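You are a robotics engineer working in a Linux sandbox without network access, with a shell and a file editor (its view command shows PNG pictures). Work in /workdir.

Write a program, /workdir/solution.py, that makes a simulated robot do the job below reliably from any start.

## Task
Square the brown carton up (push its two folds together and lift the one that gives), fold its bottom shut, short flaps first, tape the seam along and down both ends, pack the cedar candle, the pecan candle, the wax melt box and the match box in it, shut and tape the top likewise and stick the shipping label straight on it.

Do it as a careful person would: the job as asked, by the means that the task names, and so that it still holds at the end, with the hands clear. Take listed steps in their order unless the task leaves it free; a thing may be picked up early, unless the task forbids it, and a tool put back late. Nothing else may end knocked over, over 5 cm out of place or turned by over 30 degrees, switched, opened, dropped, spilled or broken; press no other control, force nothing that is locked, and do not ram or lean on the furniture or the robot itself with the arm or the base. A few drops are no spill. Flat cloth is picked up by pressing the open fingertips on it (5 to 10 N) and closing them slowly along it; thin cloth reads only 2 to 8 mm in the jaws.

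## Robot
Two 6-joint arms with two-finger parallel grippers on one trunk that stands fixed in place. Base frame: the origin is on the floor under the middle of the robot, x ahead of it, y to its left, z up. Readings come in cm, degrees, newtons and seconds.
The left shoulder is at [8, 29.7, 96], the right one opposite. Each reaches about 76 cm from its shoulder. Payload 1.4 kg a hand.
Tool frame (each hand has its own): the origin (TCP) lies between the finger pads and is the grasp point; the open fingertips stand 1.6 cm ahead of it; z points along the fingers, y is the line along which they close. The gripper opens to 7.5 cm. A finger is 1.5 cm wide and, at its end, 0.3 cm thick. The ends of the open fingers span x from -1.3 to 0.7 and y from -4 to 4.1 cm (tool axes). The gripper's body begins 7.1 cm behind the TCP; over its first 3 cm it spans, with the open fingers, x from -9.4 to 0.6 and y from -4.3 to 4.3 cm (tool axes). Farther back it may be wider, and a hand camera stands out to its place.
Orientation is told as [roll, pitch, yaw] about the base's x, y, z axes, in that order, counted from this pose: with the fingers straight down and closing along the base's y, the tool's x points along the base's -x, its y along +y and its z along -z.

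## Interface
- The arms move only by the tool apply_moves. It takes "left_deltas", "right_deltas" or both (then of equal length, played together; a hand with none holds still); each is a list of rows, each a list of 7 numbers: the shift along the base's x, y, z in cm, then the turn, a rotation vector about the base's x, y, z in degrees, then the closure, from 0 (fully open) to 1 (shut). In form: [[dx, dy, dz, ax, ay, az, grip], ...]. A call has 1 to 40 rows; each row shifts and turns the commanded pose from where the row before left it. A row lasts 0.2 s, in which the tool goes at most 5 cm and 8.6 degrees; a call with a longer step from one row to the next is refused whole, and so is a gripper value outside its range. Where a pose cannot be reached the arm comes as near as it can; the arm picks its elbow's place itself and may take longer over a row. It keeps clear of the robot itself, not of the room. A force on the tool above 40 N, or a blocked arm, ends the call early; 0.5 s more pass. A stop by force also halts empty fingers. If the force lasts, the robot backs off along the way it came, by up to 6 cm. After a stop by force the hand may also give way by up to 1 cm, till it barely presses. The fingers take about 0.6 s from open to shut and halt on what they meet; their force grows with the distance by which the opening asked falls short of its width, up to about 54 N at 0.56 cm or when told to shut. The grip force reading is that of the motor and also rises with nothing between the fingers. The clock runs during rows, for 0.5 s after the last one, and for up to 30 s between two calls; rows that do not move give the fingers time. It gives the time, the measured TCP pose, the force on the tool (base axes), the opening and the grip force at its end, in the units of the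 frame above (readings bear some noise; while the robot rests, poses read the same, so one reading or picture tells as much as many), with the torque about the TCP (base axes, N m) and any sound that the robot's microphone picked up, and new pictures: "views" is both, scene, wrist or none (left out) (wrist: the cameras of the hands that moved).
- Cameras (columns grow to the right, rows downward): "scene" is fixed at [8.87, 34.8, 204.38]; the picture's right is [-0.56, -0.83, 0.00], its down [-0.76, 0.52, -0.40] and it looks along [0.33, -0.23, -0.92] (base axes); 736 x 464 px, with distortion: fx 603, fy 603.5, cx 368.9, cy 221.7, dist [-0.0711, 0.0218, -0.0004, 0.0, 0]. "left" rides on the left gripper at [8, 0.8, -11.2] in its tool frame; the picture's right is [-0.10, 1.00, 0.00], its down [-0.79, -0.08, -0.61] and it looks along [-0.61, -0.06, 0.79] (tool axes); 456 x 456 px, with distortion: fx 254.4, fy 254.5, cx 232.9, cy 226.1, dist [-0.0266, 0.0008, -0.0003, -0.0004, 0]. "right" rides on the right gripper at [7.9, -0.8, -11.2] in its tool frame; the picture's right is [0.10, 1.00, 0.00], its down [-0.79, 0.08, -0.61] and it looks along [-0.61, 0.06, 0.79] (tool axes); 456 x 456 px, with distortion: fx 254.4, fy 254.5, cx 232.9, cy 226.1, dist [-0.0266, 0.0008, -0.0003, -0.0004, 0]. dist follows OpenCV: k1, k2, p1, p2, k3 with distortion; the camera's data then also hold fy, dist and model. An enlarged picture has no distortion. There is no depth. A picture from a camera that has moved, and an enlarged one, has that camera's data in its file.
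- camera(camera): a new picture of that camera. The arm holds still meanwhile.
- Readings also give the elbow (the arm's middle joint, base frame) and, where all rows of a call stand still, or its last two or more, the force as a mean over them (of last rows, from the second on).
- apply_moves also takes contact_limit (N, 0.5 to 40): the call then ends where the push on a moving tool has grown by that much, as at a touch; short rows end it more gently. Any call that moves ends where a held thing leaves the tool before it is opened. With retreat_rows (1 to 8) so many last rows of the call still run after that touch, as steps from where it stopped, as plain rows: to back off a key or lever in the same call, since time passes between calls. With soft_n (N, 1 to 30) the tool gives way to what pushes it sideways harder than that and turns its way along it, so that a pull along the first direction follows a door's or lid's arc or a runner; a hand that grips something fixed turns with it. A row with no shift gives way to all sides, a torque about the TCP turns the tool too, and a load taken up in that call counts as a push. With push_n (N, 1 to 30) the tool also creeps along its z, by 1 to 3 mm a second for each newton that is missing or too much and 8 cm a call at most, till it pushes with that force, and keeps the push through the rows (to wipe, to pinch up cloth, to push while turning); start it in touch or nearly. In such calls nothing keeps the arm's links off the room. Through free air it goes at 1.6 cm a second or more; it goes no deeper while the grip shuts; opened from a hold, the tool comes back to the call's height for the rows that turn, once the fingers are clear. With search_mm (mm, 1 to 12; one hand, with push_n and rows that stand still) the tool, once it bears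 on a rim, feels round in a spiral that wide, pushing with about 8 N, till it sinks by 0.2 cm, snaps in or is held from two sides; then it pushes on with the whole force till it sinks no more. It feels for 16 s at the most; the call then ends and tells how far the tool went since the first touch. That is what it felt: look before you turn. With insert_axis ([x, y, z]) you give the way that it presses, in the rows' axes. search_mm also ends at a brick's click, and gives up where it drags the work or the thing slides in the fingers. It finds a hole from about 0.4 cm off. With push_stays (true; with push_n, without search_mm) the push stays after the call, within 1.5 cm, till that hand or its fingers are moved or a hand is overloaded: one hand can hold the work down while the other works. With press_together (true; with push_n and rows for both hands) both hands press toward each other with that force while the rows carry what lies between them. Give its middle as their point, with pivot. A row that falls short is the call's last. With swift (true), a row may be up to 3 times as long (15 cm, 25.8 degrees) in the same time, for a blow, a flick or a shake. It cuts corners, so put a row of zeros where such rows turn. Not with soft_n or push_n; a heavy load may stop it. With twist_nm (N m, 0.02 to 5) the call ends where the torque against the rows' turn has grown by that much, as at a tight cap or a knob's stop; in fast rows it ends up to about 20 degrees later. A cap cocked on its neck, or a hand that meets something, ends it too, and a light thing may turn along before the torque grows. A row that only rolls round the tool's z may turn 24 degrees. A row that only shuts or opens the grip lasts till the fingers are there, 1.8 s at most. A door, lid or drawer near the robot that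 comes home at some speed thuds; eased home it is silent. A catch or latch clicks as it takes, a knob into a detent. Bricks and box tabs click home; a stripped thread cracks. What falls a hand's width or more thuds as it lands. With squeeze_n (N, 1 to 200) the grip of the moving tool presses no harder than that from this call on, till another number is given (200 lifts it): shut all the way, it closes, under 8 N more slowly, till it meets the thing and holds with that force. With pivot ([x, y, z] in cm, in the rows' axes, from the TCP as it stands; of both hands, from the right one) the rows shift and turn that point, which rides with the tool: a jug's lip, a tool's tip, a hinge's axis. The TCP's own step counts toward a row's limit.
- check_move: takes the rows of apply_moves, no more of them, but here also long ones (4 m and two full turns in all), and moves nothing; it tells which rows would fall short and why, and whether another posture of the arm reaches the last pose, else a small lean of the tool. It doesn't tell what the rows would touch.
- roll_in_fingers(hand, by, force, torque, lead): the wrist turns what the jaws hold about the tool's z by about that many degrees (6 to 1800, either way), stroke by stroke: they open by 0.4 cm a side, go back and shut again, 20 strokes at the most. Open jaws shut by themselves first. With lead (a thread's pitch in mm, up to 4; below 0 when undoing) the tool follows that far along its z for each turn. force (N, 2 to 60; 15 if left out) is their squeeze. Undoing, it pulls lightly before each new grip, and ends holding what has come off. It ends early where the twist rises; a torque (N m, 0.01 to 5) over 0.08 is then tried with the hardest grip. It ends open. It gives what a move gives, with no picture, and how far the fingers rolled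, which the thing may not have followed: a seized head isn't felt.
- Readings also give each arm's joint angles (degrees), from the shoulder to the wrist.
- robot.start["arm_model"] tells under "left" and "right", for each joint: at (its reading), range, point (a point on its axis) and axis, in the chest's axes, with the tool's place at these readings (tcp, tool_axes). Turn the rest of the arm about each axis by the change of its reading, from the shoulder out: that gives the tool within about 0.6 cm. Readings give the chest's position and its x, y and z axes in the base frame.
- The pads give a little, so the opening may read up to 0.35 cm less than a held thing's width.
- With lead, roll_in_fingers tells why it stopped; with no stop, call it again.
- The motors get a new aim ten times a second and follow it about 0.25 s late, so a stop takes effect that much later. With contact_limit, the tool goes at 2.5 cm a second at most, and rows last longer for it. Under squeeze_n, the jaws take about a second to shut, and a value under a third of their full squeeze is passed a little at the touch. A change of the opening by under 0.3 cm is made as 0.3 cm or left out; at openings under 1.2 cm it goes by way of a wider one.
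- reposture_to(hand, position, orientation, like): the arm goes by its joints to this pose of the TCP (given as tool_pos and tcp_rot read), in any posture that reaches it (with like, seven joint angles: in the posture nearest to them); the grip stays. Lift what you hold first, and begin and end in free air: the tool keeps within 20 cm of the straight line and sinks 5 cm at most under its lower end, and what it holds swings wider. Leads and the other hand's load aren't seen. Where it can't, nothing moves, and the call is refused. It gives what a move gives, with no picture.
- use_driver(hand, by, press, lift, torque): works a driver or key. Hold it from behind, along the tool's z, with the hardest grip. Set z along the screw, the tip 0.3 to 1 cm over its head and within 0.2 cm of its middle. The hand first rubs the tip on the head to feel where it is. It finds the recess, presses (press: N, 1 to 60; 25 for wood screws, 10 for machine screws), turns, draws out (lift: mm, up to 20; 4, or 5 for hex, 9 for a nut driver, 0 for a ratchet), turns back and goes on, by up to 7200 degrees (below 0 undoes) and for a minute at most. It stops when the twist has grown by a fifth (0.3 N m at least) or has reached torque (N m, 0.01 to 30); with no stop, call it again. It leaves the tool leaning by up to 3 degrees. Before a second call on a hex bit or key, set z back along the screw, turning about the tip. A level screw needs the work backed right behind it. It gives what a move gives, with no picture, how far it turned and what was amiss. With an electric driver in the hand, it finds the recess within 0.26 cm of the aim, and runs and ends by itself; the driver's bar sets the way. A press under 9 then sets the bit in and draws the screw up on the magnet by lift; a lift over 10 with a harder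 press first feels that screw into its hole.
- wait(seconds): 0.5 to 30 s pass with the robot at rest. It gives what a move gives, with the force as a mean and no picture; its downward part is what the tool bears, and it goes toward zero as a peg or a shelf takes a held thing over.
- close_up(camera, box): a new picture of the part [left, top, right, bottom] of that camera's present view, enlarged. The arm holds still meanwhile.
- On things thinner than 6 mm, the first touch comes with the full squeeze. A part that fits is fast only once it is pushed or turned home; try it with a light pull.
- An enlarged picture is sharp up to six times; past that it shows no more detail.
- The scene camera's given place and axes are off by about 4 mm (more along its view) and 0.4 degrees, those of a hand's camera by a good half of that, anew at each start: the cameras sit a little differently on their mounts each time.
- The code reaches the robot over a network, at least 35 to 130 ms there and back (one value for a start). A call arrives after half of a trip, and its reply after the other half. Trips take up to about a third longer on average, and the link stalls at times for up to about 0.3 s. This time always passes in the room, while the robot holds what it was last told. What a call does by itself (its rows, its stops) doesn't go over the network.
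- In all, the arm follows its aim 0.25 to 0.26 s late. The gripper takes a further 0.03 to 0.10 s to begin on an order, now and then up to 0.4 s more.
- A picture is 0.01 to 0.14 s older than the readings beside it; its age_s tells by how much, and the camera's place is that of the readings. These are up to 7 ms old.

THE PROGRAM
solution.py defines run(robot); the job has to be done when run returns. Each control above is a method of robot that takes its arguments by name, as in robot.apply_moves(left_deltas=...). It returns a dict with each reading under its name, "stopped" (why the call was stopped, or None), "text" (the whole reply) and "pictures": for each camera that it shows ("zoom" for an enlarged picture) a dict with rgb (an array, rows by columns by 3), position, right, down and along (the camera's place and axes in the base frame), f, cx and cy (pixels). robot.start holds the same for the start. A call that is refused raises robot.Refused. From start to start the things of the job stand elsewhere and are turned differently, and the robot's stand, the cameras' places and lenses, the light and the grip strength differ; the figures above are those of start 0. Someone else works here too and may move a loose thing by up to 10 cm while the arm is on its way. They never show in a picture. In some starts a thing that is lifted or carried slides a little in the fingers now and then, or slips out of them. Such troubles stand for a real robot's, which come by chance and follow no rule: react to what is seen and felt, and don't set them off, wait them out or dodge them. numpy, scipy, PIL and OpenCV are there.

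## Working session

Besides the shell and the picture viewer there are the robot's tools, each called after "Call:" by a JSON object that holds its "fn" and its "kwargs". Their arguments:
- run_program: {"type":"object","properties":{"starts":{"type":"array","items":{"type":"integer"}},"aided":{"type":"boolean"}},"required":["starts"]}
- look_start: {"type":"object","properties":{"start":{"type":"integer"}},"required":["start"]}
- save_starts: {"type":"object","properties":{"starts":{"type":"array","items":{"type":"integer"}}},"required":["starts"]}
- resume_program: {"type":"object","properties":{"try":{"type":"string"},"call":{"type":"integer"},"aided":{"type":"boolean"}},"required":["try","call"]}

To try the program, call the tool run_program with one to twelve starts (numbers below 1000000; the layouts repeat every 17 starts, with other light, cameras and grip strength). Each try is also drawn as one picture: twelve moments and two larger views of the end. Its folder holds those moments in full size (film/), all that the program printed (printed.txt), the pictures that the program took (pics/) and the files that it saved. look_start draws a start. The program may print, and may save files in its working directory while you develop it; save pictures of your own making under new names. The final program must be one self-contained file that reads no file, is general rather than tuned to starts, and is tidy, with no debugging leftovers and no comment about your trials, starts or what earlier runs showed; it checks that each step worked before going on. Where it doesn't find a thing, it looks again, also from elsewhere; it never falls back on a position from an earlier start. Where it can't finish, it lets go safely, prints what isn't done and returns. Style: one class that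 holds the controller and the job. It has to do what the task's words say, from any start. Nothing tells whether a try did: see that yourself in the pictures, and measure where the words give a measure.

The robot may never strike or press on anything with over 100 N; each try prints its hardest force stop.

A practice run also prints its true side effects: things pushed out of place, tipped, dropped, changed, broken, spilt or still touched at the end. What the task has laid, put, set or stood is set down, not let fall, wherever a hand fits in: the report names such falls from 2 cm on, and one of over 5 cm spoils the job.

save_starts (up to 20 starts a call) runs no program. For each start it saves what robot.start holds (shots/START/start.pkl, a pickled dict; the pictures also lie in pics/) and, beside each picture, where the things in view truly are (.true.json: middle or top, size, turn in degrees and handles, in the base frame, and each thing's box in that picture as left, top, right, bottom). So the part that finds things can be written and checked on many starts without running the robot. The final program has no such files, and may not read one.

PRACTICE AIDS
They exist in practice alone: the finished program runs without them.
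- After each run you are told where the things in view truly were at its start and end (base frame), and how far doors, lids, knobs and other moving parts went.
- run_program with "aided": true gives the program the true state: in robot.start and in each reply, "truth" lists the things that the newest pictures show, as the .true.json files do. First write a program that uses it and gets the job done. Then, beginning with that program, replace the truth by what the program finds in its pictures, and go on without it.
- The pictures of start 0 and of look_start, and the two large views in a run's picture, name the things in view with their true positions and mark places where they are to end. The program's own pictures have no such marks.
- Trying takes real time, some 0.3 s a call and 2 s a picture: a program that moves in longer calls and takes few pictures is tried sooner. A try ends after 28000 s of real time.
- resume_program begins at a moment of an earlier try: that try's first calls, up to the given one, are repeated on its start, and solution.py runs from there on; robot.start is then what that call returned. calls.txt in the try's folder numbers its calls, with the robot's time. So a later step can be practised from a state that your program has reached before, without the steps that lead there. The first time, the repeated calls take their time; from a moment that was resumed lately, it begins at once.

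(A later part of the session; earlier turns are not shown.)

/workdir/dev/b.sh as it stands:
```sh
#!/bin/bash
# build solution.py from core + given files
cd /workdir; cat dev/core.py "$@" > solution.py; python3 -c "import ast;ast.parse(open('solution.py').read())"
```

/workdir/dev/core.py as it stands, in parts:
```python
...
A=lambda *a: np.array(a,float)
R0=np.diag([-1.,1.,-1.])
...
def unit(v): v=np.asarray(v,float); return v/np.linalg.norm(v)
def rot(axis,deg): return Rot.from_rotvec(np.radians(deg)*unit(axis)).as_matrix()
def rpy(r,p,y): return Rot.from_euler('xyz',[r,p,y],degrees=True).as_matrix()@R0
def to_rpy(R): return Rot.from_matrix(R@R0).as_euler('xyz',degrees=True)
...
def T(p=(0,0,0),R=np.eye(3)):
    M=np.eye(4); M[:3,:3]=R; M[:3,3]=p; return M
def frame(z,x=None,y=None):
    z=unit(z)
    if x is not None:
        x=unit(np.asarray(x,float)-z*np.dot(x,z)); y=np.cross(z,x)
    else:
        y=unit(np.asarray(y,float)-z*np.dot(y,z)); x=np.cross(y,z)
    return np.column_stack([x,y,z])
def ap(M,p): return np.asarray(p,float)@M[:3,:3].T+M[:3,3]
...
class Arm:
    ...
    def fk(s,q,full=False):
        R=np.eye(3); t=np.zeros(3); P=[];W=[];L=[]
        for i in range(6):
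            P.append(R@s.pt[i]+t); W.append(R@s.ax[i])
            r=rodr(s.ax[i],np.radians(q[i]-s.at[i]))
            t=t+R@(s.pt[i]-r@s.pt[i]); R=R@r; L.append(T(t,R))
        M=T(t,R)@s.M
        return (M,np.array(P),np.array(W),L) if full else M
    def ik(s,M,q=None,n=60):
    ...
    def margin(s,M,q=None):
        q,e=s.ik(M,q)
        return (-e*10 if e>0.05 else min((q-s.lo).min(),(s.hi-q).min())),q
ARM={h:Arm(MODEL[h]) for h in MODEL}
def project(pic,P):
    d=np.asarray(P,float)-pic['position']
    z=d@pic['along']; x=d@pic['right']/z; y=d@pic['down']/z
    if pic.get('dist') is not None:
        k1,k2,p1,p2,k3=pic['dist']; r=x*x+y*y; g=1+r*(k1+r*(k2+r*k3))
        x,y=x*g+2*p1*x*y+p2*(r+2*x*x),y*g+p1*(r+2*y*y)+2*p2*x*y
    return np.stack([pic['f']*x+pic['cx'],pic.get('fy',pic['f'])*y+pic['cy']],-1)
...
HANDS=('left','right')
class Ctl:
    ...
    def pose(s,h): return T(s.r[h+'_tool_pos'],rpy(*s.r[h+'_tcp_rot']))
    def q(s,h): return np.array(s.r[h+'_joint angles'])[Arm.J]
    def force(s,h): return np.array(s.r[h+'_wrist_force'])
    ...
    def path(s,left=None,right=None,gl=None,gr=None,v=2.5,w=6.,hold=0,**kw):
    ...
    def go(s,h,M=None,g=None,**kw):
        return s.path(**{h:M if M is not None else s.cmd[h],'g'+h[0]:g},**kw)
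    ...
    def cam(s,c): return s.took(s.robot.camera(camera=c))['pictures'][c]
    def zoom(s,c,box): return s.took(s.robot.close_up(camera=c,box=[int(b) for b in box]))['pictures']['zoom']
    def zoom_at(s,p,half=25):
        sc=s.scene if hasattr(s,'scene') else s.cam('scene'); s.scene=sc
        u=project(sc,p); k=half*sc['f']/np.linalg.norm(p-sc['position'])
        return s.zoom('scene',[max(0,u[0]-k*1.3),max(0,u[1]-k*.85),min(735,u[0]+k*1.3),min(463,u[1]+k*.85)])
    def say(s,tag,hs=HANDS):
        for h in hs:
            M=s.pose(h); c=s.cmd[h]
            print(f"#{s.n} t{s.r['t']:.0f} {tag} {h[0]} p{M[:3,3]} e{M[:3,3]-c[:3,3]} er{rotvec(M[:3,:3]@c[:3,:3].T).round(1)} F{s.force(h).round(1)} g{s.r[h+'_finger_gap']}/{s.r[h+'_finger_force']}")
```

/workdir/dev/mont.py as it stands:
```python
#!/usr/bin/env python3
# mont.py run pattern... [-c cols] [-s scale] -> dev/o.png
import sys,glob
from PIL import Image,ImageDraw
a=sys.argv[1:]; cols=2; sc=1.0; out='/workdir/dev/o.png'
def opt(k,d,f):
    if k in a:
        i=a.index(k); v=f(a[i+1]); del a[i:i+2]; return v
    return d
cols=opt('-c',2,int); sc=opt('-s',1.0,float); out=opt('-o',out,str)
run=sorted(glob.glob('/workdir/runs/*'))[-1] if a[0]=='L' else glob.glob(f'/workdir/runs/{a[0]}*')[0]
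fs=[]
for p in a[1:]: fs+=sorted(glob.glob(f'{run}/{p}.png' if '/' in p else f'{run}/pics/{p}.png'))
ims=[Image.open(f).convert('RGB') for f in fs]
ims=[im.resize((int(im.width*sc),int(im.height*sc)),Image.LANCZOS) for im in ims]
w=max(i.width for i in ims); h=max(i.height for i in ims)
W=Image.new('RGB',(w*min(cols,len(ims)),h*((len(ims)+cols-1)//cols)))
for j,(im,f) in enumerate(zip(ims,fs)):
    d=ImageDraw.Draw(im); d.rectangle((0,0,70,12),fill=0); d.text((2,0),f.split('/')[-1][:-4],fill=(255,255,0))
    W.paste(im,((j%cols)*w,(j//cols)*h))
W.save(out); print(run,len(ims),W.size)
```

Call:
{"fn": "run_program", "kwargs": {"starts": [0]}}

```text
start 0: the program ran to its end; ended at 19 s after 14 calls; force stops 0; side effects: none; picture: runs/003_start0/film.png
truly, at the start (base frame, cm): brown carton middle [46.5, 7.2, 76.2], turned -90.0 degrees; cedar candle middle [57.5, 34.5, 78.3], turned -90.0 degrees; brown carton inside top [42.0, 7.2, 83.6], turned -90.0 degrees; pecan candle middle [49.7, 25.5, 78.3], turned -90.0 degrees; wax melt box middle [57.7, 25.5, 77.8], turned -90.0 degrees; match box middle [49.5, 34.6, 77.5], turned -90.0 degrees; shipping label middle [50.9, -29.5, 83.5], turned -90.0 degrees; brown carton back bottom flap middle [37.7, -7.3, 77.1], turned to 0.0 degrees (shut 90.0, open 0.0); brown carton front bottom flap middle [37.7, 7.2, 76.2], turned to 0.0 degrees (shut 90.0, open 0.0); brown carton left bottom flap middle [38.1, 10.5, 76.8], turned to 0.0 degrees (shut 90.0, open 0.0); brown carton back wall middle [46.5, -7.3, 77.1], turned to 178.0 degrees (shut 90.0, open 0.0); brown carton left wall middle [46.5, 10.5, 76.8], turned to 2.0 degrees (shut 90.0, open 0.0); order tray middle [53.5, 30.0, 76.6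], turned -90.0 degrees; brown carton back top flap middle [55.3, -7.3, 77.1], turned to 0.0 degrees (shut 90.0, open 0.0); brown carton left top flap middle [54.9, 10.5, 76.8], turned to 0.0 degrees (shut 90.0, open 0.0); brown carton front top flap middle [55.3, 7.2, 76.2], turned to 0.0 degrees (shut 90.0, open 0.0)
truly, at the end (base frame, cm): brown carton middle [46.5, 7.2, 76.2], turned -90.0 degrees; cedar candle middle [57.5, 34.5, 78.3], turned -90.0 degrees; brown carton inside top [42.0, 7.2, 83.6], turned -90.0 degrees; pecan candle middle [49.7, 25.5, 78.3], turned -90.0 degrees; wax melt box middle [57.7, 25.5, 77.8], turned -90.0 degrees; match box middle [49.5, 34.6, 77.5], turned -90.0 degrees; shipping label middle [50.9, -29.5, 83.5], turned -90.0 degrees; red tape gun middle [50.0, 48.5, 78.9], turned 0.0 degrees; teal t-shirt middle [44.1, 68.9, 79.1], its own corners (two of the hem, then the upper outer ends) [[40.9, 67.8, 76.9], [43.5, 67.1, 76.1], [49.9, 60.3, 76.1], [41.4, 78.9, 76.2]], the middle of its top edge [48.5, 70.6, 76.2], 21% lying open; folded booklet middle [66.0, 58.0, 76.1], turned 5.0 degrees; order tray middle [53.5, 30.0, 76.6], turned -90.0 degrees; top left desk drawer middle [45.5, 64.6, 59.5], slid to 0.0 (shut 0.0, open 29.7); folded booklet middle [65.0, 75.0, 76.1], turned -6.0 degrees; label feeder middle [53.5, -29.5, 79.7], turned -90.0 degrees; brown carton right bottom flap middle [38.1, -10.6, 76.4], turned to -0.0 degrees (shut 90.0, open 0.0); brown carton back bottom flap middle [37.7, -7.3, 77.1], turned to 0.0 degrees (shut 90.0, open 0.0)
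truly, parts that move: brown carton back bottom flap turns from 90 (shut) to 0 (open) degrees: 0 at the start, 0 to 0 on the way, 0 at the end; brown carton front bottom flap turns from 90 (shut) to 0 (open) degrees: 0 at the start, 0 to 0 on the way, 0 at the end; brown carton left bottom flap turns from 90 (shut) to 0 (open) degrees: 0 at the start, 0 to 0 on the way, 0 at the end; brown carton back wall turns from 90 (shut) to 0 (open) degrees: 178 at the start, 178 to 178 on the way, 178 at the end; brown carton left wall turns from 90 (shut) to 0 (open) degrees: 2 at the start, 2 to 2 on the way, 2 at the end; brown carton back top flap turns from 90 (shut) to 0 (open) degrees: 0 at the start, 0 to 0 on the way, 0 at the end; brown carton left top flap turns from 90 (shut) to 0 (open) degrees: 0 at the start, 0 to 0 on the way, 0 at the end; brown carton front top flap turns from 90 (shut) to 0 (open) degrees: 0 at the start, 0 to 0 on the way, 0 at the end
#0 t0 start l p[29.72 26.08 97.59] e[0. 0. 0.] er[0. 0. 0.] F[-0.5  0.3  0.7] g7.5/0.0
#0 t0 start r p[27.04 -2.74 97.68] e[0. 0. 0.] er[0. 0. 0.] F[-0.4  0.5 -0.4] g7.5/0.1
#1 t1 still l p[29.72 26.11 97.59] e[0.   0.03 0.  ] er[0. 0. 0.] F[ 0.1 -0.5  0.5] g7.5/0.0
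#2 t3 still l p[29.72 26.11 97.59] e[0.   0.03 0.  ] er[0. 0. 0.] F[-0.4 -0.5 -0.6] g7.5/0.1
#3 t6 park l p[19.87 51.76 97.93] e[-0.13 -0.24 -0.07] er[0.7 0.3 0.2] F[-1.9 -2.9 -1.9] g7.5/0.1
#3 t6 park r p[ 25.16 -34.94  97.9 ] e[ 0.16  0.06 -0.1 ] er[ 0.1 -0.   0. ] F[0.2 0.4 0.8] g7.5/0.1
#7 t9 v l p[45.75 47.32 92.38] e[-0.25  0.32  0.38] er[ 0.6 -0.3 -0.1] F[-6.2 -2.1 -2.3] g7.5/0.0
#9 t11 v l p[55.63 47.3  87.27] e[-0.37  0.3   0.27] er[ 0.5  0.3 -0.2] F[-2.4 -0.4 -0.9] g7.5/0.0
#11 t14 v l p[51.81 38.22 85.18] e[-0.19  0.22 -0.82] er[ 0.2  0.8 -0.2] F[-1.9  0.1 -1.3] g7.5/0.1
#13 t18 v l p[45.89 54.59 87.36] e[-0.11 -0.41 -0.64] er[-0.2  0.8  0.2] F[7.3 3.9 0.2] g7.5/0.1
t: 18.4
left_tool_pos: [45.89, 54.59, 87.36]
left_tcp_rot: [-0.7, 0.5, -39.8]
left_wrist_force: [7.3, 3.9, 0.2]
left_wrist_torque: [-0.05, 0.07, 0.07]
left_finger_gap: 7.5
left_finger_force: 0.1
left_joint angles: [-26.7, 54.8, 0.0, 48.6, 77.4, 90.1, -66.5]
left_elbow: [27.1, 40.61, 111.21]
right_tool_pos: [25.17, -34.94, 97.89]
right_tcp_rot: [0.1, -0.1, 0.0]
right_wrist_force: [-0.3, 0.4, 0.5]
right_wrist_torque: [-0.01, -0.03, -0.04]
right_finger_gap: 7.5
right_finger_force: 0.0
right_joint angles: [-11.9, -6.9, 0.0, 111.3, 75.5, 89.9, -11.9]
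right_elbow: [4.9, -29.8, 122.19]
left joints allow a turn about the tool's z of: [50.0, -40.0]
chest position: [0.01, -0.02, 95.99]
chest axes: [[1.0, 0.0, 0.0], [0.0, 1.0, 0.0], [0.0, 0.0, 1.0]]
```

```bash
cd /workdir; ls runs/*/pics | tail -20; dev/mont.py L '*zoom' -c 2
```

```text
000_left.json
000_left.png
000_right.json
000_right.png
000_scene.json
000_scene.png
005_scene.json
005_scene.png
006_zoom.json
006_zoom.png
007_zoom.json
007_zoom.png
009_left.json
009_left.png
011_left.json
011_left.png
014_left.json
014_left.png
016_left.json
016_left.png
/workdir/runs/003_start0 2 (1472, 461)
```

```bash
cd /workdir; dev/mont.py L '00[67]_zoom' -c 2 -o /workdir/dev/o1.png;  dev/mont.py L '009_left' '01*_left' -c 2 -s 1.3
```

```text
/workdir/runs/003_start0 2 (1472, 461)
/workdir/runs/003_start0 4 (1184, 1184)
```

View /workdir/dev/o1.png

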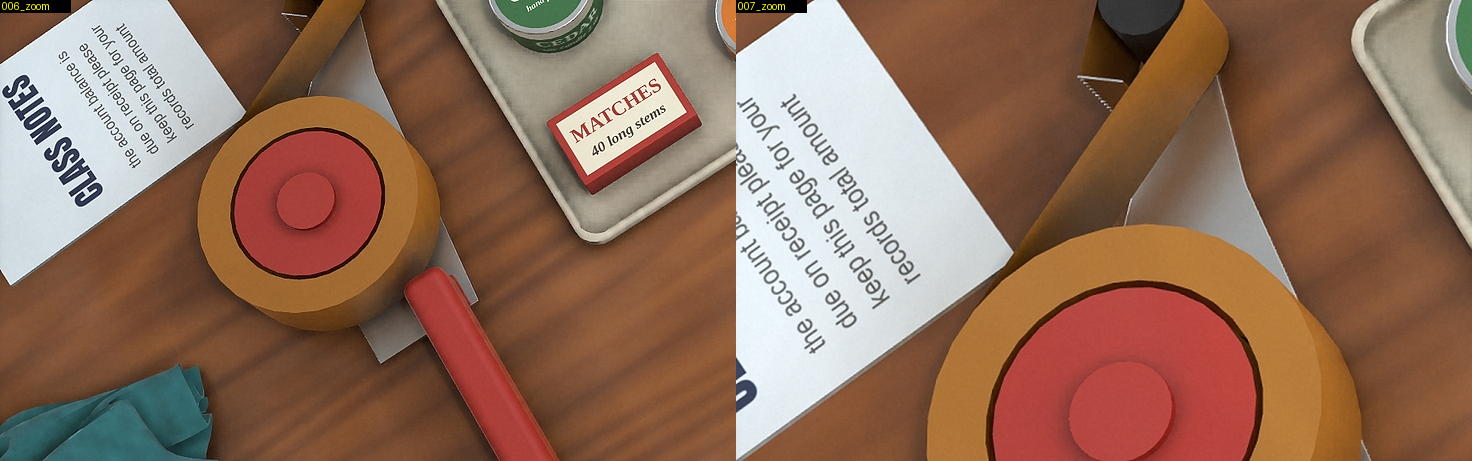

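View /workdir/dev/o.png

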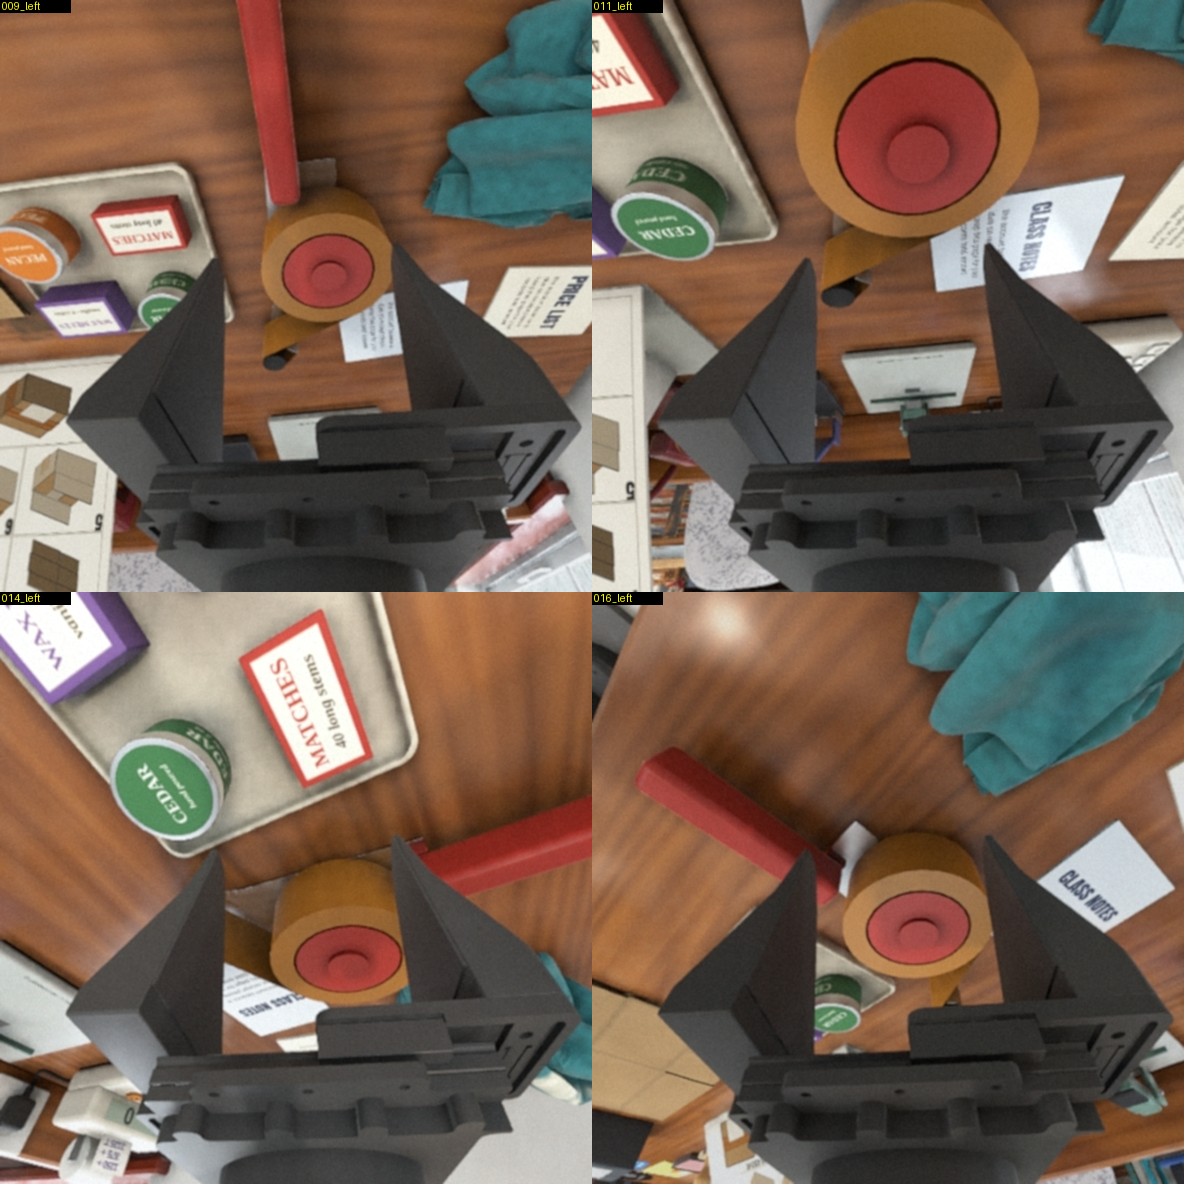

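```bash
cd /workdir; cat > dev/tools.py <<'E'
import sys; sys.path.insert(0,'/workdir/dev')
from core import *
import glob
from PIL import Image
def load(run,name):
    d=sorted(glob.glob('/workdir/runs/*'))[-1] if run=='L' else (run if '/' in run else glob.glob(f'/workdir/runs/{run}*')[0])
    p=json.load(open(f'{d}/pics/{name}.json')); p={k:(np.array(v) if isinstance(v,list) else v) for k,v in p.items()}
    p['rgb']=np.array(Image.open(f'{d}/pics/{name}.png').convert('RGB')); return p
def ortho(pic,x0,x1,y0,y1,z,k=40,grid=1):
    xs=x1-(np.arange(int((x1-x0)*k))+.5)/k; ys=y1-(np.arange(int((y1-y0)*k))+.5)/k
    P=np.stack(np.broadcast_arrays(xs[:,None],ys[None,:],z),-1)
    uv=project(pic,P).astype(np.float32)
    im=cv2.remap(pic['rgb'],uv[...,0],uv[...,1],cv2.INTER_CUBIC)
    if grid:
        for x in range(int(np.ceil(x0)),int(x1)+1):
            if x%grid: continue
            cv2.putText(im,str(x),(0,int((x1-x)*k)+4),0,.35,(255,255,0))
            for y in range(int(np.ceil(y0)),int(y1)+1):
                if y%grid==0: cv2.circle(im,(int((y1-y)*k),int((x1-x)*k)),1,(0,255,255),-1)
        for y in range(int(np.ceil(y0)),int(y1)+1):
            if y%grid==0: cv2.putText(im,str(y),(int((y1-y)*k)-7,10),0,.35,(255,255,0))
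    return im
def save(*ims,out='/workdir/dev/o.png',cols=None):
    cols=cols or len(ims); h=max(i.shape[0] for i in ims); w=max(i.shape[1] for i in ims)
    W=np.zeros((h*((len(ims)+cols-1)//cols),w*cols,3),np.uint8)
    for j,i in enumerate(ims):
        if i.ndim==2: i=np.dstack([i]*3)
        W[(j//cols)*h:(j//cols)*h+i.shape[0],(j%cols)*w:(j%cols)*w+i.shape[1]]=i
    Image.fromarray(W).save(out)
E
cd dev; python3 -c "
from tools import *
p=load('002','003_zoom'); q=load('003','006_zoom')
save(ortho(p,47,68,41,57,81.4,32),ortho(q,33,62,41,57,80.0,28),ortho(q,41,66,41,57,76.2,30))
"
```

```text
(no output)
```

View /workdir/dev/o.png

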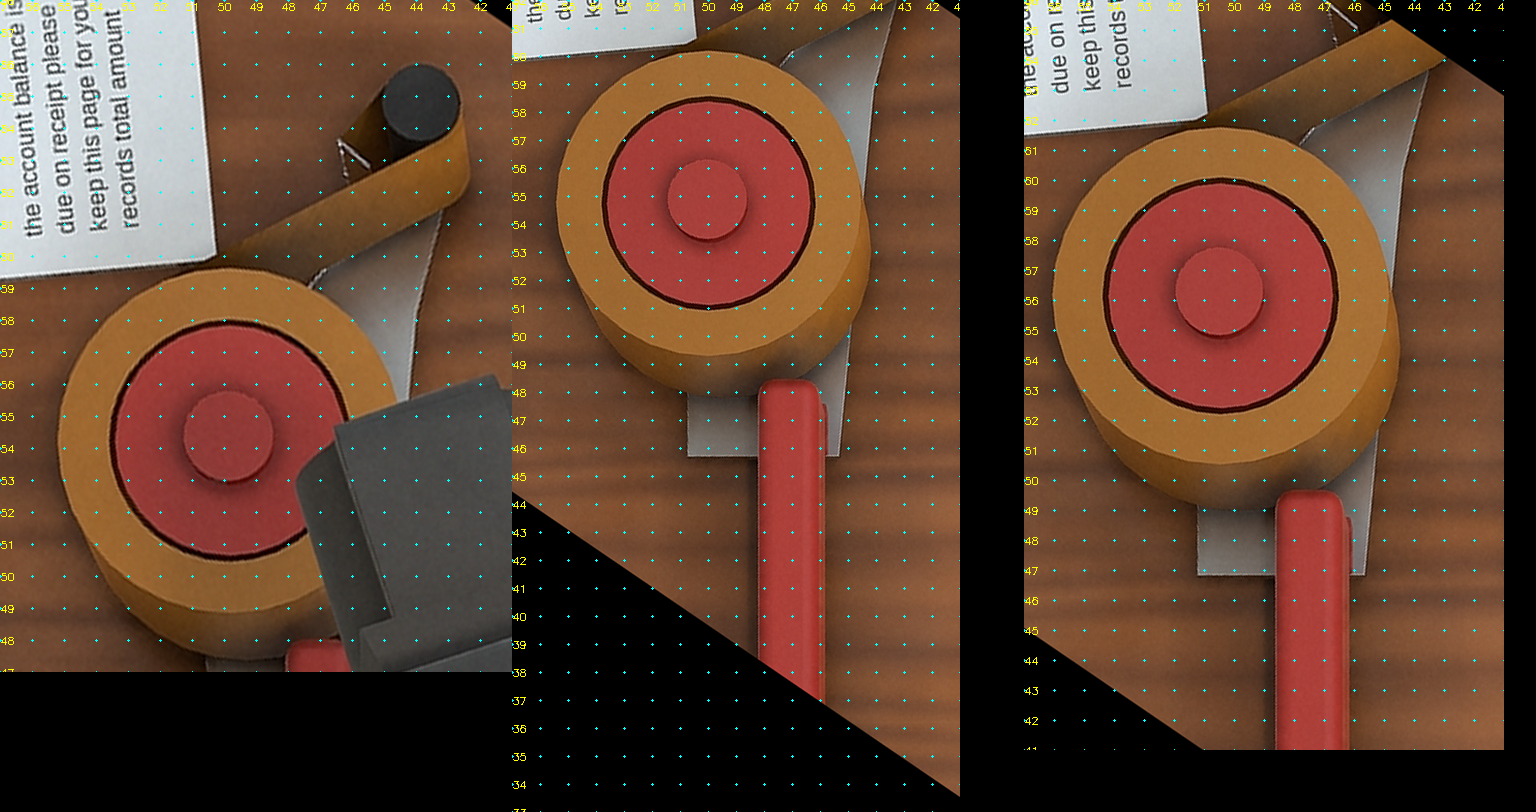

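```bash
cd /workdir; cat > dev/e2.py <<'E'
def run(robot):
    c=Ctl(robot)
    c.path(right=T((25,-35,98),rpy(0,0,0)))
    sc=c.cam('scene'); c.scene=sc
    p=A(52,20,112); d=unit(p-A(8,0,0)-sc['position'])
    z=unit(np.cross(d,A(0.3,1,0))); z*=np.sign(z[0])
    out=[]
    for R,g in ((frame(z,x=d),0),(frame(z,x=d),1),(frame(z,y=d),1)):
        M=T(p,R); print(ARM['left'].margin(M))
        c.go('left',M,g=g,hold=3); c.say('g',['left'])
        c.zoom_at(ap(M,(-3,0,-11)),17); out.append(c.pose('left'))
    pickle.dump(out,open('gp.pkl','wb'))
E
dev/b.sh dev/e2.py
```

```text
(no output)
```

Call:
{"fn": "run_program", "kwargs": {"starts": [3]}}

```text
start 3: the program ran to its end; ended at 15 s after 8 calls; force stops 0; side effects: none; picture: runs/004_start3/film.png
truly, at the start (base frame, cm): cedar candle middle [62.6, 40.3, 78.3], turned -90.0 degrees; brown carton inside top [42.9, 11.1, 83.6], turned -95.0 degrees; pecan candle middle [54.7, 31.4, 78.3], turned -90.0 degrees; wax melt box middle [62.7, 31.3, 77.8], turned -90.0 degrees; match box middle [54.6, 40.5, 77.5], turned -90.0 degrees; shipping label middle [53.7, -23.6, 83.5], turned -103.0 degrees; brown carton back bottom flap middle [37.3, -3.0, 77.1], turned to 0.0 degrees (shut 90.0, open 0.0); brown carton back wall middle [46.1, -3.8, 77.1], turned to 178.0 degrees (shut 90.0, open 0.0); brown carton front bottom flap middle [38.6, 11.4, 76.2], turned to 0.0 degrees (shut 90.0, open 0.0); brown carton left bottom flap middle [39.3, 14.7, 76.8], turned to 0.0 degrees (shut 90.0, open 0.0); brown carton left wall middle [47.6, 13.9, 76.8], turned to 2.0 degrees (shut 90.0, open 0.0); brown carton back top flap middle [54.8, -4.5, 77.1], turned to 0.0 degrees (shut 90.0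, open 0.0); brown carton front top flap middle [56.1, 9.9, 76.2], turned to 0.0 degrees (shut 90.0, open 0.0); brown carton left top flap middle [56.0, 13.2, 76.8], turned to 0.0 degrees (shut 90.0, open 0.0); label feeder middle [56.2, -24.1, 79.7], turned -103.0 degrees; teal t-shirt middle [49.1, 73.9, 79.1], its own corners (two of the hem, then the upper outer ends) [[45.9, 72.8, 76.9], [48.5, 72.1, 76.1], [54.9, 65.3, 76.1], [46.4, 83.9, 76.2]], the middle of its top edge [53.5, 75.6, 76.2], 21% lying open
truly, at the end (base frame, cm): brown carton middle [47.4, 10.7, 76.2], turned -95.0 degrees; cedar candle middle [62.6, 40.3, 78.3], turned -90.0 degrees; brown carton inside top [42.9, 11.1, 83.6], turned -95.0 degrees; pecan candle middle [54.7, 31.4, 78.3], turned -90.0 degrees; wax melt box middle [62.7, 31.3, 77.8], turned -90.0 degrees; match box middle [54.6, 40.5, 77.5], turned -90.0 degrees; shipping label middle [53.7, -23.6, 83.5], turned -103.0 degrees; brown carton left top flap middle [56.0, 13.2, 76.8], turned to 0.0 degrees (shut 90.0, open 0.0); brown carton left wall middle [47.6, 13.9, 76.8], turned to 2.0 degrees (shut 90.0, open 0.0); brown carton front top flap middle [56.1, 9.9, 76.2], turned to 0.0 degrees (shut 90.0, open 0.0); brown carton left bottom flap middle [39.3, 14.7, 76.8], turned to 0.0 degrees (shut 90.0, open 0.0); brown carton right bottom flap middle [37.4, -6.3, 76.4], turned to -0.0 degrees (shut 90.0, open 0.0); label feeder middle [56.2, -24.1, 79.7], turned -103.0 degrees; brown carton front bottom flap middle [38.6, 11.4, 76.2], turned to 0.0 degrees (shut 90.0, open 0.0); order tray middle [58.5, 35.9, 76.6], turned -90.0 degrees; brown carton back bottom flap middle [37.3, -3.0, 77.1], turned to 0.0 degrees (shut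 90.0, open 0.0)
truly, parts that move: brown carton back bottom flap turns from 90 (shut) to 0 (open) degrees: 0 at the start, 0 to 0 on the way, 0 at the end; brown carton back wall turns from 90 (shut) to 0 (open) degrees: 178 at the start, 178 to 178 on the way, 178 at the end; brown carton front bottom flap turns from 90 (shut) to 0 (open) degrees: 0 at the start, 0 to 0 on the way, 0 at the end; brown carton left bottom flap turns from 90 (shut) to 0 (open) degrees: 0 at the start, 0 to 0 on the way, 0 at the end; brown carton left wall turns from 90 (shut) to 0 (open) degrees: 2 at the start, 2 to 2 on the way, 2 at the end; brown carton back top flap turns from 90 (shut) to 0 (open) degrees: 0 at the start, 0 to 0 on the way, 0 at the end; brown carton front top flap turns from 90 (shut) to 0 (open) degrees: 0 at the start, 0 to 0 on the way, 0 at the end; brown carton left top flap turns from 90 (shut) to 0 (open) degrees: 0 at the start, 0 to 0 on the way, 0 at the end
(np.float64(33.53194651365076), array([ 10.17,  -3.6 , 134.75, -54.47,  83.64,  -1.56]))
#3 t8 g l p[ 51.75  20.16 111.34] e[-0.25  0.16 -0.66] er[-0.3  1.2 -0.3] F[-4.2  1.  -0.3] g7.51/0.1
(np.float64(33.53194651365076), array([ 10.17,  -3.6 , 134.75, -54.47,  83.64,  -1.56]))
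#5 t10 g l p[ 51.79  20.17 111.46] e[-0.21  0.17 -0.54] er[-0.3  0.8 -0.1] F[-1.4  0.5  0.4] g0.0/35.1
(np.float64(22.373185533719678), array([  2.03,   5.91, 136.05, -65.63,  75.73,  90.36]))
#7 t15 g l p[ 51.92  19.91 112.45] e[-0.08 -0.09  0.45] er[ 0.3 -0.4 -0. ] F[-0.1 -0.3  0.7] g0.0/35.5
```

```bash
cd /workdir/dev; ls ../runs/004_start3/ ../runs/004_start3/pics; python3 -c "
from tools import *
import glob,os
P=pickle.load(open(glob.glob('/workdir/runs/004_start3/**/gp.pkl',recursive=True)[0],'rb'))
fs=sorted(glob.glob('/workdir/runs/004_start3/pics/*zoom.png'))
ims=[]
for f,M,pl in zip(fs,P,'yyx'):
    p=load('004',os.path.basename(f)[:-4]); k=18
    a=np.arange(-14*k,14*k)/k; z=np.arange(-30*k,4*k)/k
    aa,zz=np.meshgrid(a,z)
    Q=np.stack([aa*0-3,aa,zz],-1) if pl=='y' else np.stack([aa,aa*0,zz],-1)
    uv=project(p,ap(M,Q)).astype(np.float32)
    im=cv2.remap(p['rgb'],uv[...,0],uv[...,1],cv2.INTER_CUBIC); im=(255*(im/255.)**.6).astype(np.uint8)
    for i in range(-14,14,2):
        cv2.putText(im,str(i),((i+14)*k-8,10),0,.35,(255,255,0))
        for j in range(-30,4,2):
            cv2.circle(im,((i+14)*k,(j+30)*k),1,(0,255,255),-1); cv2.putText(im,str(j),(0,(j+30)*k+4),0,.35,(255,255,0))
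    ims.append(im)
save(*ims)
"
```

```text
../runs/004_start3/:
calls.txt
film
film.png
gp.pkl
pics
printed.txt
solution.py

../runs/004_start3/pics:
000_left.json
000_left.png
000_right.json
000_right.png
000_scene.json
000_scene.png
002_scene.json
002_scene.png
005_zoom.json
005_zoom.png
007_zoom.json
007_zoom.png
010_zoom.json
010_zoom.png
```

View /workdir/dev/o.png

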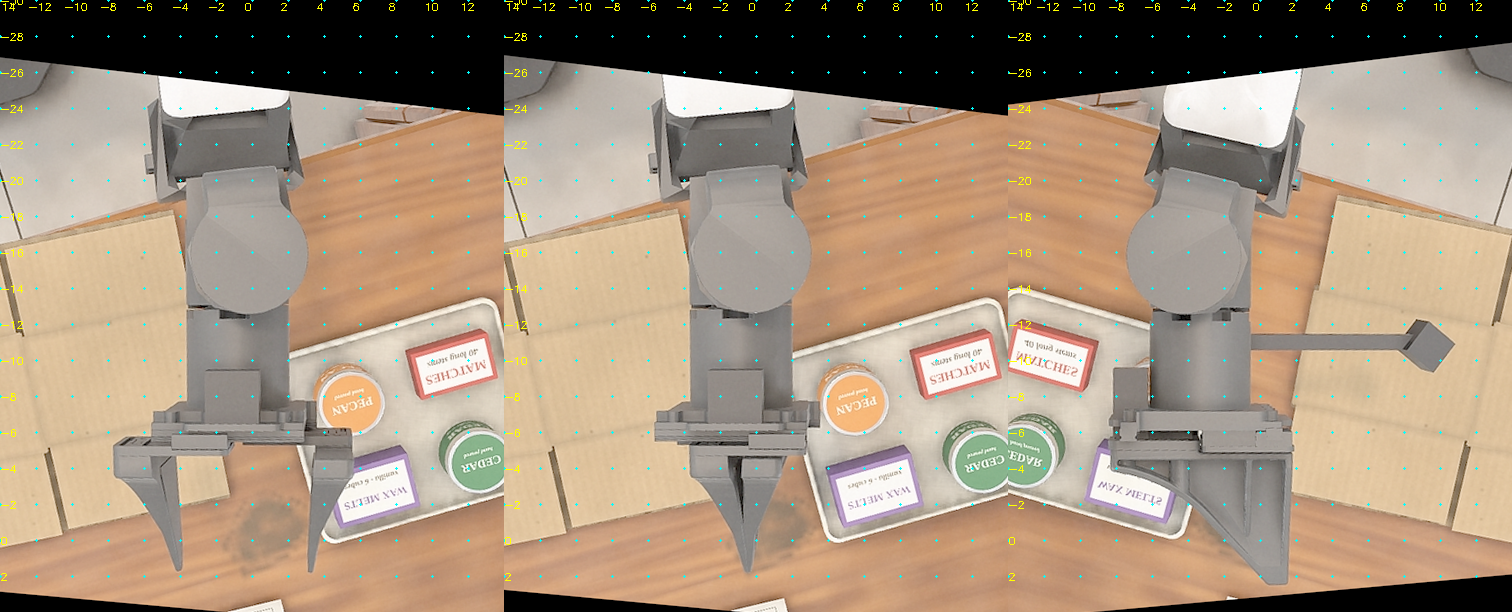

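```bash
cd /workdir; cat >> dev/core.py <<'E'
def tip(p,R,t=(0,0,1.6)): return T(np.asarray(p,float)-R@np.asarray(t,float),R)
def angles(c):
    o=[]
    for t in c.r.get('truth',[]) or []:
        n=t['name']
        if 'now' in t and 'carton' in n: o.append(''.join(w[0] for w in n.split()[2:])+f"={t['now']:.0f}")
        elif n in('brown carton','red tape gun'): o.append(f"{n[:5]}{t['centre']}y{t['yaw']:.0f}t{t['tilt']:.0f}")
    return ' '.join(sorted(o))
def snap(c,tag,p=(45,0,84),half=26,hs=HANDS):
    c.say(tag,hs); c.zoom_at(A(*p),half); print('    ',angles(c))
E
cat > dev/e3.py <<'E'
def run(robot):
    c=Ctl(robot)
    RL=rot(X,-15)@rot(Y,-15)@R0; RR=rot(X,10)@rot(Y,-10)@R0
    x=46.5
    c.path(left=tip((x,19,85),RL),right=tip((x,-19.5,88),RR),gl=1,gr=1)
    c.path(left=tip((x,19,78),RL),right=tip((x,-19.5,78),RR),v=2)
    c.say('above')
    for z in (77,76.5,76,75.5):
        c.path(left=tip((x,19,z),RL),right=tip((x,-19.5,z),RR),v=.5,hold=2); c.say(f'z{z}')
    snap(c,'down')
    for d in (1,2,3):
        c.path(left=tip((x,19-d*.8,75.8),RL),right=tip((x,-19.5+d,75.8),RR),v=.4,hold=2); c.say(f'in{d}')
    snap(c,'in')
    for a in (8,16,30,50,70,90):
        y=-3.3-14.5*np.cos(np.radians(a))+1.0; z=76+14.5*np.sin(np.radians(a))
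        c.path(right=tip((x,y,z),rot(X,a*.4)@RR),v=.7,hold=2); snap(c,f'a{a}')
E
dev/b.sh dev/e3.py
```

```text
(no output)
```

Call:
{"fn": "run_program", "kwargs": {"starts": [0], "aided": true}}

```text
start 0: the program ran to its end; ended at 28 s after 24 calls; force stops 0; side effects: order carton left is still touched; order carton right is still touched; picture: runs/005_start0/film.png
truly, at the start (base frame, cm): brown carton middle [46.5, 7.2, 76.2], turned -90.0 degrees; cedar candle middle [57.5, 34.5, 78.3], turned -90.0 degrees; brown carton inside top [42.0, 7.2, 83.6], turned -90.0 degrees; pecan candle middle [49.7, 25.5, 78.3], turned -90.0 degrees; wax melt box middle [57.7, 25.5, 77.8], turned -90.0 degrees; match box middle [49.5, 34.6, 77.5], turned -90.0 degrees; shipping label middle [50.9, -29.5, 83.5], turned -90.0 degrees; brown carton back bottom flap middle [37.7, -7.3, 77.1], turned to 0.0 degrees (shut 90.0, open 0.0); brown carton front bottom flap middle [37.7, 7.2, 76.2], turned to 0.0 degrees (shut 90.0, open 0.0); brown carton left bottom flap middle [38.1, 10.5, 76.8], turned to 0.0 degrees (shut 90.0, open 0.0); brown carton back wall middle [46.5, -7.3, 77.1], turned to 178.0 degrees (shut 90.0, open 0.0); brown carton left wall middle [46.5, 10.5, 76.8], turned to 2.0 degrees (shut 90.0, open 0.0); order tray middle [53.5, 30.0, 76.6], turned -90.0 degrees; brown carton back top flap middle [55.3, -7.3, 77.1], turned to 0.0 degrees (shut 90.0, open 0.0); brown carton left top flap middle [54.9, 10.5, 76.8], turned to 0.0 degrees (shut 90.0, open 0.0); brown carton front top flap middle [55.3, 7.2, 76.2], turned to 0.0 degrees (shut 90.0, open 0.0)
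truly, at the end (base frame, cm): brown carton middle [48.6, 9.9, 79.7], turned -79.0 degrees; cedar candle middle [56.8, 35.7, 78.3], turned -87.0 degrees; brown carton inside top [43.7, 11.6, 86.7], turned -79.0 degrees; pecan candle middle [49.5, 26.3, 78.3], turned -87.0 degrees; wax melt box middle [57.5, 26.7, 77.8], turned -87.0 degrees; match box middle [48.8, 35.4, 77.5], turned -87.0 degrees; shipping label middle [50.9, -29.5, 83.5], turned -90.0 degrees; brown carton left wall middle [48.0, 13.2, 79.2], turned to 2.0 degrees (shut 90.0, open 0.0); brown carton right wall middle [51.8, -6.4, 86.0], turned to 2.0 degrees (shut 90.0, open 0.0); brown carton left bottom flap middle [39.7, 11.6, 79.2], turned to 0.0 degrees (shut 90.0, open 0.0); brown carton right bottom flap middle [43.5, -8.0, 86.0], turned to -0.0 degrees (shut 90.0, open 0.0); brown carton left top flap middle [56.2, 14.8, 79.2], turned to 0.3 degrees (shut 90.0, open 0.0); brown carton back wall middle [51.1, -3.1, 85.5], turned to 178.0 degrees (shut 90.0, open 0.0); order tray middle [53.1, 31.0, 76.6], turned -87.0 degrees; brown carton front bottom flap middle [40.0, 8.3, 79.7], turned to 0.0 degrees (shut 90.0, open 0.0); brown carton back bottom flap middle [42.5, -4.8, 85.5], turned to 0.0 degrees (shut 90.0, open 0.0)
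truly, parts that move: brown carton back bottom flap turns from 90 (shut) to 0 (open) degrees: 0 at the start, 0 to 0 on the way, 0 at the end; brown carton front bottom flap turns from 90 (shut) to 0 (open) degrees: 0 at the start, 0 to 0 on the way, 0 at the end; brown carton left bottom flap turns from 90 (shut) to 0 (open) degrees: 0 at the start, 0 to 0 on the way, 0 at the end; brown carton back wall turns from 90 (shut) to 0 (open) degrees: 178 at the start, 178 to 178 on the way, 178 at the end; brown carton left wall turns from 90 (shut) to 0 (open) degrees: 2 at the start, 2 to 2 on the way, 2 at the end; brown carton back top flap turns from 90 (shut) to 0 (open) degrees: 0 at the start, 0 to 0 on the way, 0 at the end; brown carton left top flap turns from 90 (shut) to 0 (open) degrees: 0 at the start, 0 to 0.3 on the way, 0.3 at the end; brown carton front top flap turns from 90 (shut) to 0 (open) degrees: 0 at the start, 0 to 0 on the way, -0 at the end
73  0.55] er[-0.4 -0.7 -0. ] F[-1.3 -2.4  3.2] g0.0/39.7
#10 t13 in2 l p[46.07 18.1  77.49] e[-0.02  0.3   0.2 ] er[ 0.  -0.3 -0.4] F[-2.1  1.4  0.9] g0.0/39.9
#10 t13 in2 r p[ 46.15 -18.26  77.96] e[-0.07 -0.49  0.61] er[-1.  -0.6  0.4] F[-2.7 -0.3  1. ] g0.0/38.9
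#11 t14 in3 l p[46.02 17.8  77.38] e[-0.07  0.8   0.09] er[ 0.8 -0.4  0. ] F[-1.5  1.9  0.6] g0.0/39.2
#11 t14 in3 r p[ 46.09 -17.96  77.89] e[-0.13 -1.19  0.54] er[-1.1 -0.2 -0.1] F[-2.9 -3.   1.9] g0.0/39.6
#11 t14 in l p[46.02 17.8  77.38] e[-0.07  0.8   0.09] er[ 0.8 -0.4  0. ] F[-1.5  1.9  0.6] g0.0/39.2
#11 t14 in r p[ 46.09 -17.96  77.89] e[-0.13 -1.19  0.54] er[-1.1 -0.2 -0.1] F[-2.9 -3.   1.9] g0.0/39.6
     bbf=0 brown[46.5, 6.8, 76.2]y-90t0 btf=0 bw=178 fbf=0 lbf=0 ltf=0 lw=2
#13 t16 a8 l p[46.02 17.81 77.38] e[-0.07  0.81  0.09] er[ 0.9 -0.4  0.1] F[-2.4  1.7  2.2] g0.0/39.0
#13 t16 a8 r p[ 45.61 -18.06  78.29] e[-0.61 -1.04 -1.26] er[-2.8  1.5 -0.2] F[-1.9 -0.4 -1.1] g0.0/39.9
     bbf=0 brown[46.3, 6.8, 76.2]y-91t0 btf=0 bw=178 fbf=0 lbf=0 ltf=0 lw=2
#15 t18 a16 l p[46.02 17.81 77.38] e[-0.07  0.81  0.09] er[ 0.9 -0.4  0.1] F[-2.6  2.4  0.9] g0.0/39.4
#15 t18 a16 r p[ 45.73 -18.03  80.14] e[-0.49 -1.35 -1.37] er[-3.5  1.6 -0.6] F[-0.3 -1.8 -2.2] g0.0/39.7
     bbf=0 brown[46.4, 6.8, 76.8]y-90t3 bw=178 fbf=0 ftf=0 lbf=0 ltf=0 lw=2
#17 t20 a30 l p[46.02 17.82 77.38] e[-0.07  0.82  0.09] er[ 0.9 -0.4  0.1] F[-2.6  2.8  1.6] g0.0/39.3
#17 t20 a30 r p[ 45.98 -17.74  83.08] e[-0.24 -2.29 -1.63] er[-5.6  0.9 -0.8] F[ 0.9 -3.9 -0.9] g0.0/39.4
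     bbf=0 brown[46.4, 6.9, 77.7]y-90t8 bw=178 fbf=0 ftf=0 lbf=0 ltf=0 lw=2
#19 t22 a50 l p[46.04 17.85 77.37] e[-0.05  0.85  0.08] er[ 1.1 -0.3  0.1] F[-2.9  3.4  3.8] g0.0/39.5
#19 t22 a50 r p[ 46.51 -16.98  86.36] e[ 0.29 -4.57 -2.11] er[-10.7  -0.1  -2.5] F[ 0.5 -8.   0.4] g0.0/39.5
     bbf=0 brown[46.6, 7.1, 78.6]y-89t14 btf=0 bw=178 fbf=0 ftf=0 lbf=0 ltf=0 lw=2
#21 t25 a70 l p[46.08 18.26 77.37] e[-0.01  1.26  0.08] er[ 2.2 -0.3  0.5] F[-3.1  4.7  5.8] g0.0/39.3
#21 t25 a70 r p[ 47.94 -15.75  88.25] e[ 1.72 -7.52 -2.62] er[-15.4  -1.7  -6.7] F[  0.8 -14.5   2.1] g0.0/39.1
     bbf=0 brown[47.1, 7.7, 79.2]y-87t17 btf=0 bw=178 fbf=0 ftf=0 lbf=0 ltf=0 lw=2
#23 t28 a90 l p[46.2  19.99 77.36] e[0.11 2.99 0.07] er[ 5.7 -0.1  2.8] F[-2.5  8.1  6.6] g0.0/39.2
#23 t28 a90 r p[ 51.99 -12.56  90.29] e[ 5.77 -9.13 -1.3 ] er[-15.   -8.3 -12.4] F[  0.9 -19.9   5.7] g0.0/39.0
     bbf=0 brown[48.6, 9.9, 79.7]y-79t20 btf=0 bw=178 fbf=0 ftf=-0 lbf=0 ltf=0 lw=2
```

```bash
cd /workdir; dev/mont.py L '*zoom' -c 3 -s 0.65
```

```text
/workdir/runs/005_start0 8 (1434, 897)
```

View /workdir/dev/o.png

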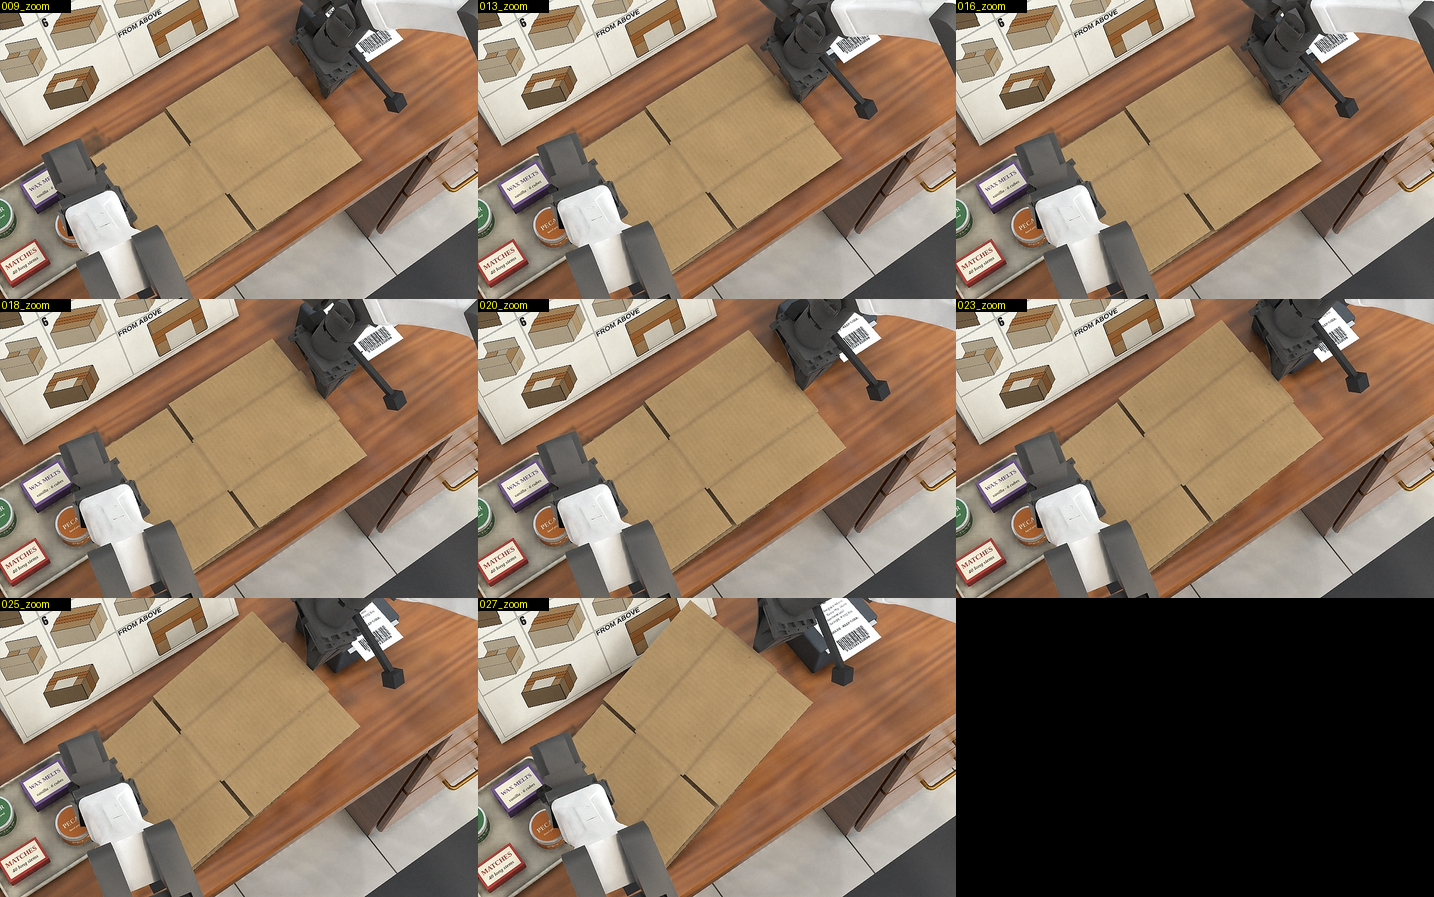

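```bash
cd /workdir; cat >> dev/core.py <<'E'
KP=np.array([80,80,80,10,10,10.])
def loaded(h,M,F,p=None,q0=None,tq=(0,0,0)):
    """command that leaves the tool at M while it exerts force F at p"""
    a=ARM[h]; q,e=a.ik(M,q0); _,P,W,_=a.fk(q,True)
    p=M[:3,3] if p is None else p
    tau=np.cross(W,p-P)@np.asarray(F,float)/100+W@np.asarray(tq,float)
    return a.fk(q+np.degrees(tau/KP))
LOG=[]
_took=Ctl.took
def say2(s,tag,hs=HANDS):
    for h in hs: LOG.append((h,s.cmd[h].copy(),s.q(h),s.force(h),np.array(s.r[h+'_wrist_torque']),s.pose(h)))
    pickle.dump(LOG,open('log.pkl','wb'))
    o=f"#{s.n} {tag}"
    for h in hs:
        M=s.pose(h); p=ap(M,(0,0,1.6))
        o+=f" |{h[0]} tip{p.round(1)} r{to_rpy(M[:3,:3]).round(0)} F{s.force(h).round(0)} g{s.r[h+'_finger_gap']:.1f}"
    print(' '.join(o.replace('. ',' ').replace('.]',']').split()).replace('[ ','['))
Ctl.say=say2
E
cat > dev/e3.py <<'E'
def run(robot):
    c=Ctl(robot)
    RL=rot(X,-20)@rot(Y,-15)@R0; RR=rot(X,15)@rot(Y,-10)@R0
    x=46.5
    c.path(left=tip((x,19,85),RL),right=tip((x,-19.5,88),RR),gl=1,gr=1)
    c.path(left=tip((x,19,78),RL),right=tip((x,-19.5,78),RR),v=2)
    c.path(left=tip((x,19,75.7),RL),right=tip((x,-19.5,75.7),RR),v=.5,hold=2); c.say('down')
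    pl=A(x,18.0,75.8)
    for F,z in ((4,75.8),(10,75.8),(10,78),(15,78),(20,78),(25,78),(30,78),(33,78),(33,80)):
        pr=A(x,-18.2,z)
        ok=c.path(left=loaded('left',tip(pl,RL),(0,-F,-1),pl),right=loaded('right',tip(pr,RR),(0,F,0),pr),v=.7,w=2,hold=2)
        snap(c,f'F{F}')
        if not ok or c.truth['brown carton left wall']['now']>10: break
E
dev/b.sh dev/e3.py
```

```text
(no output)
```

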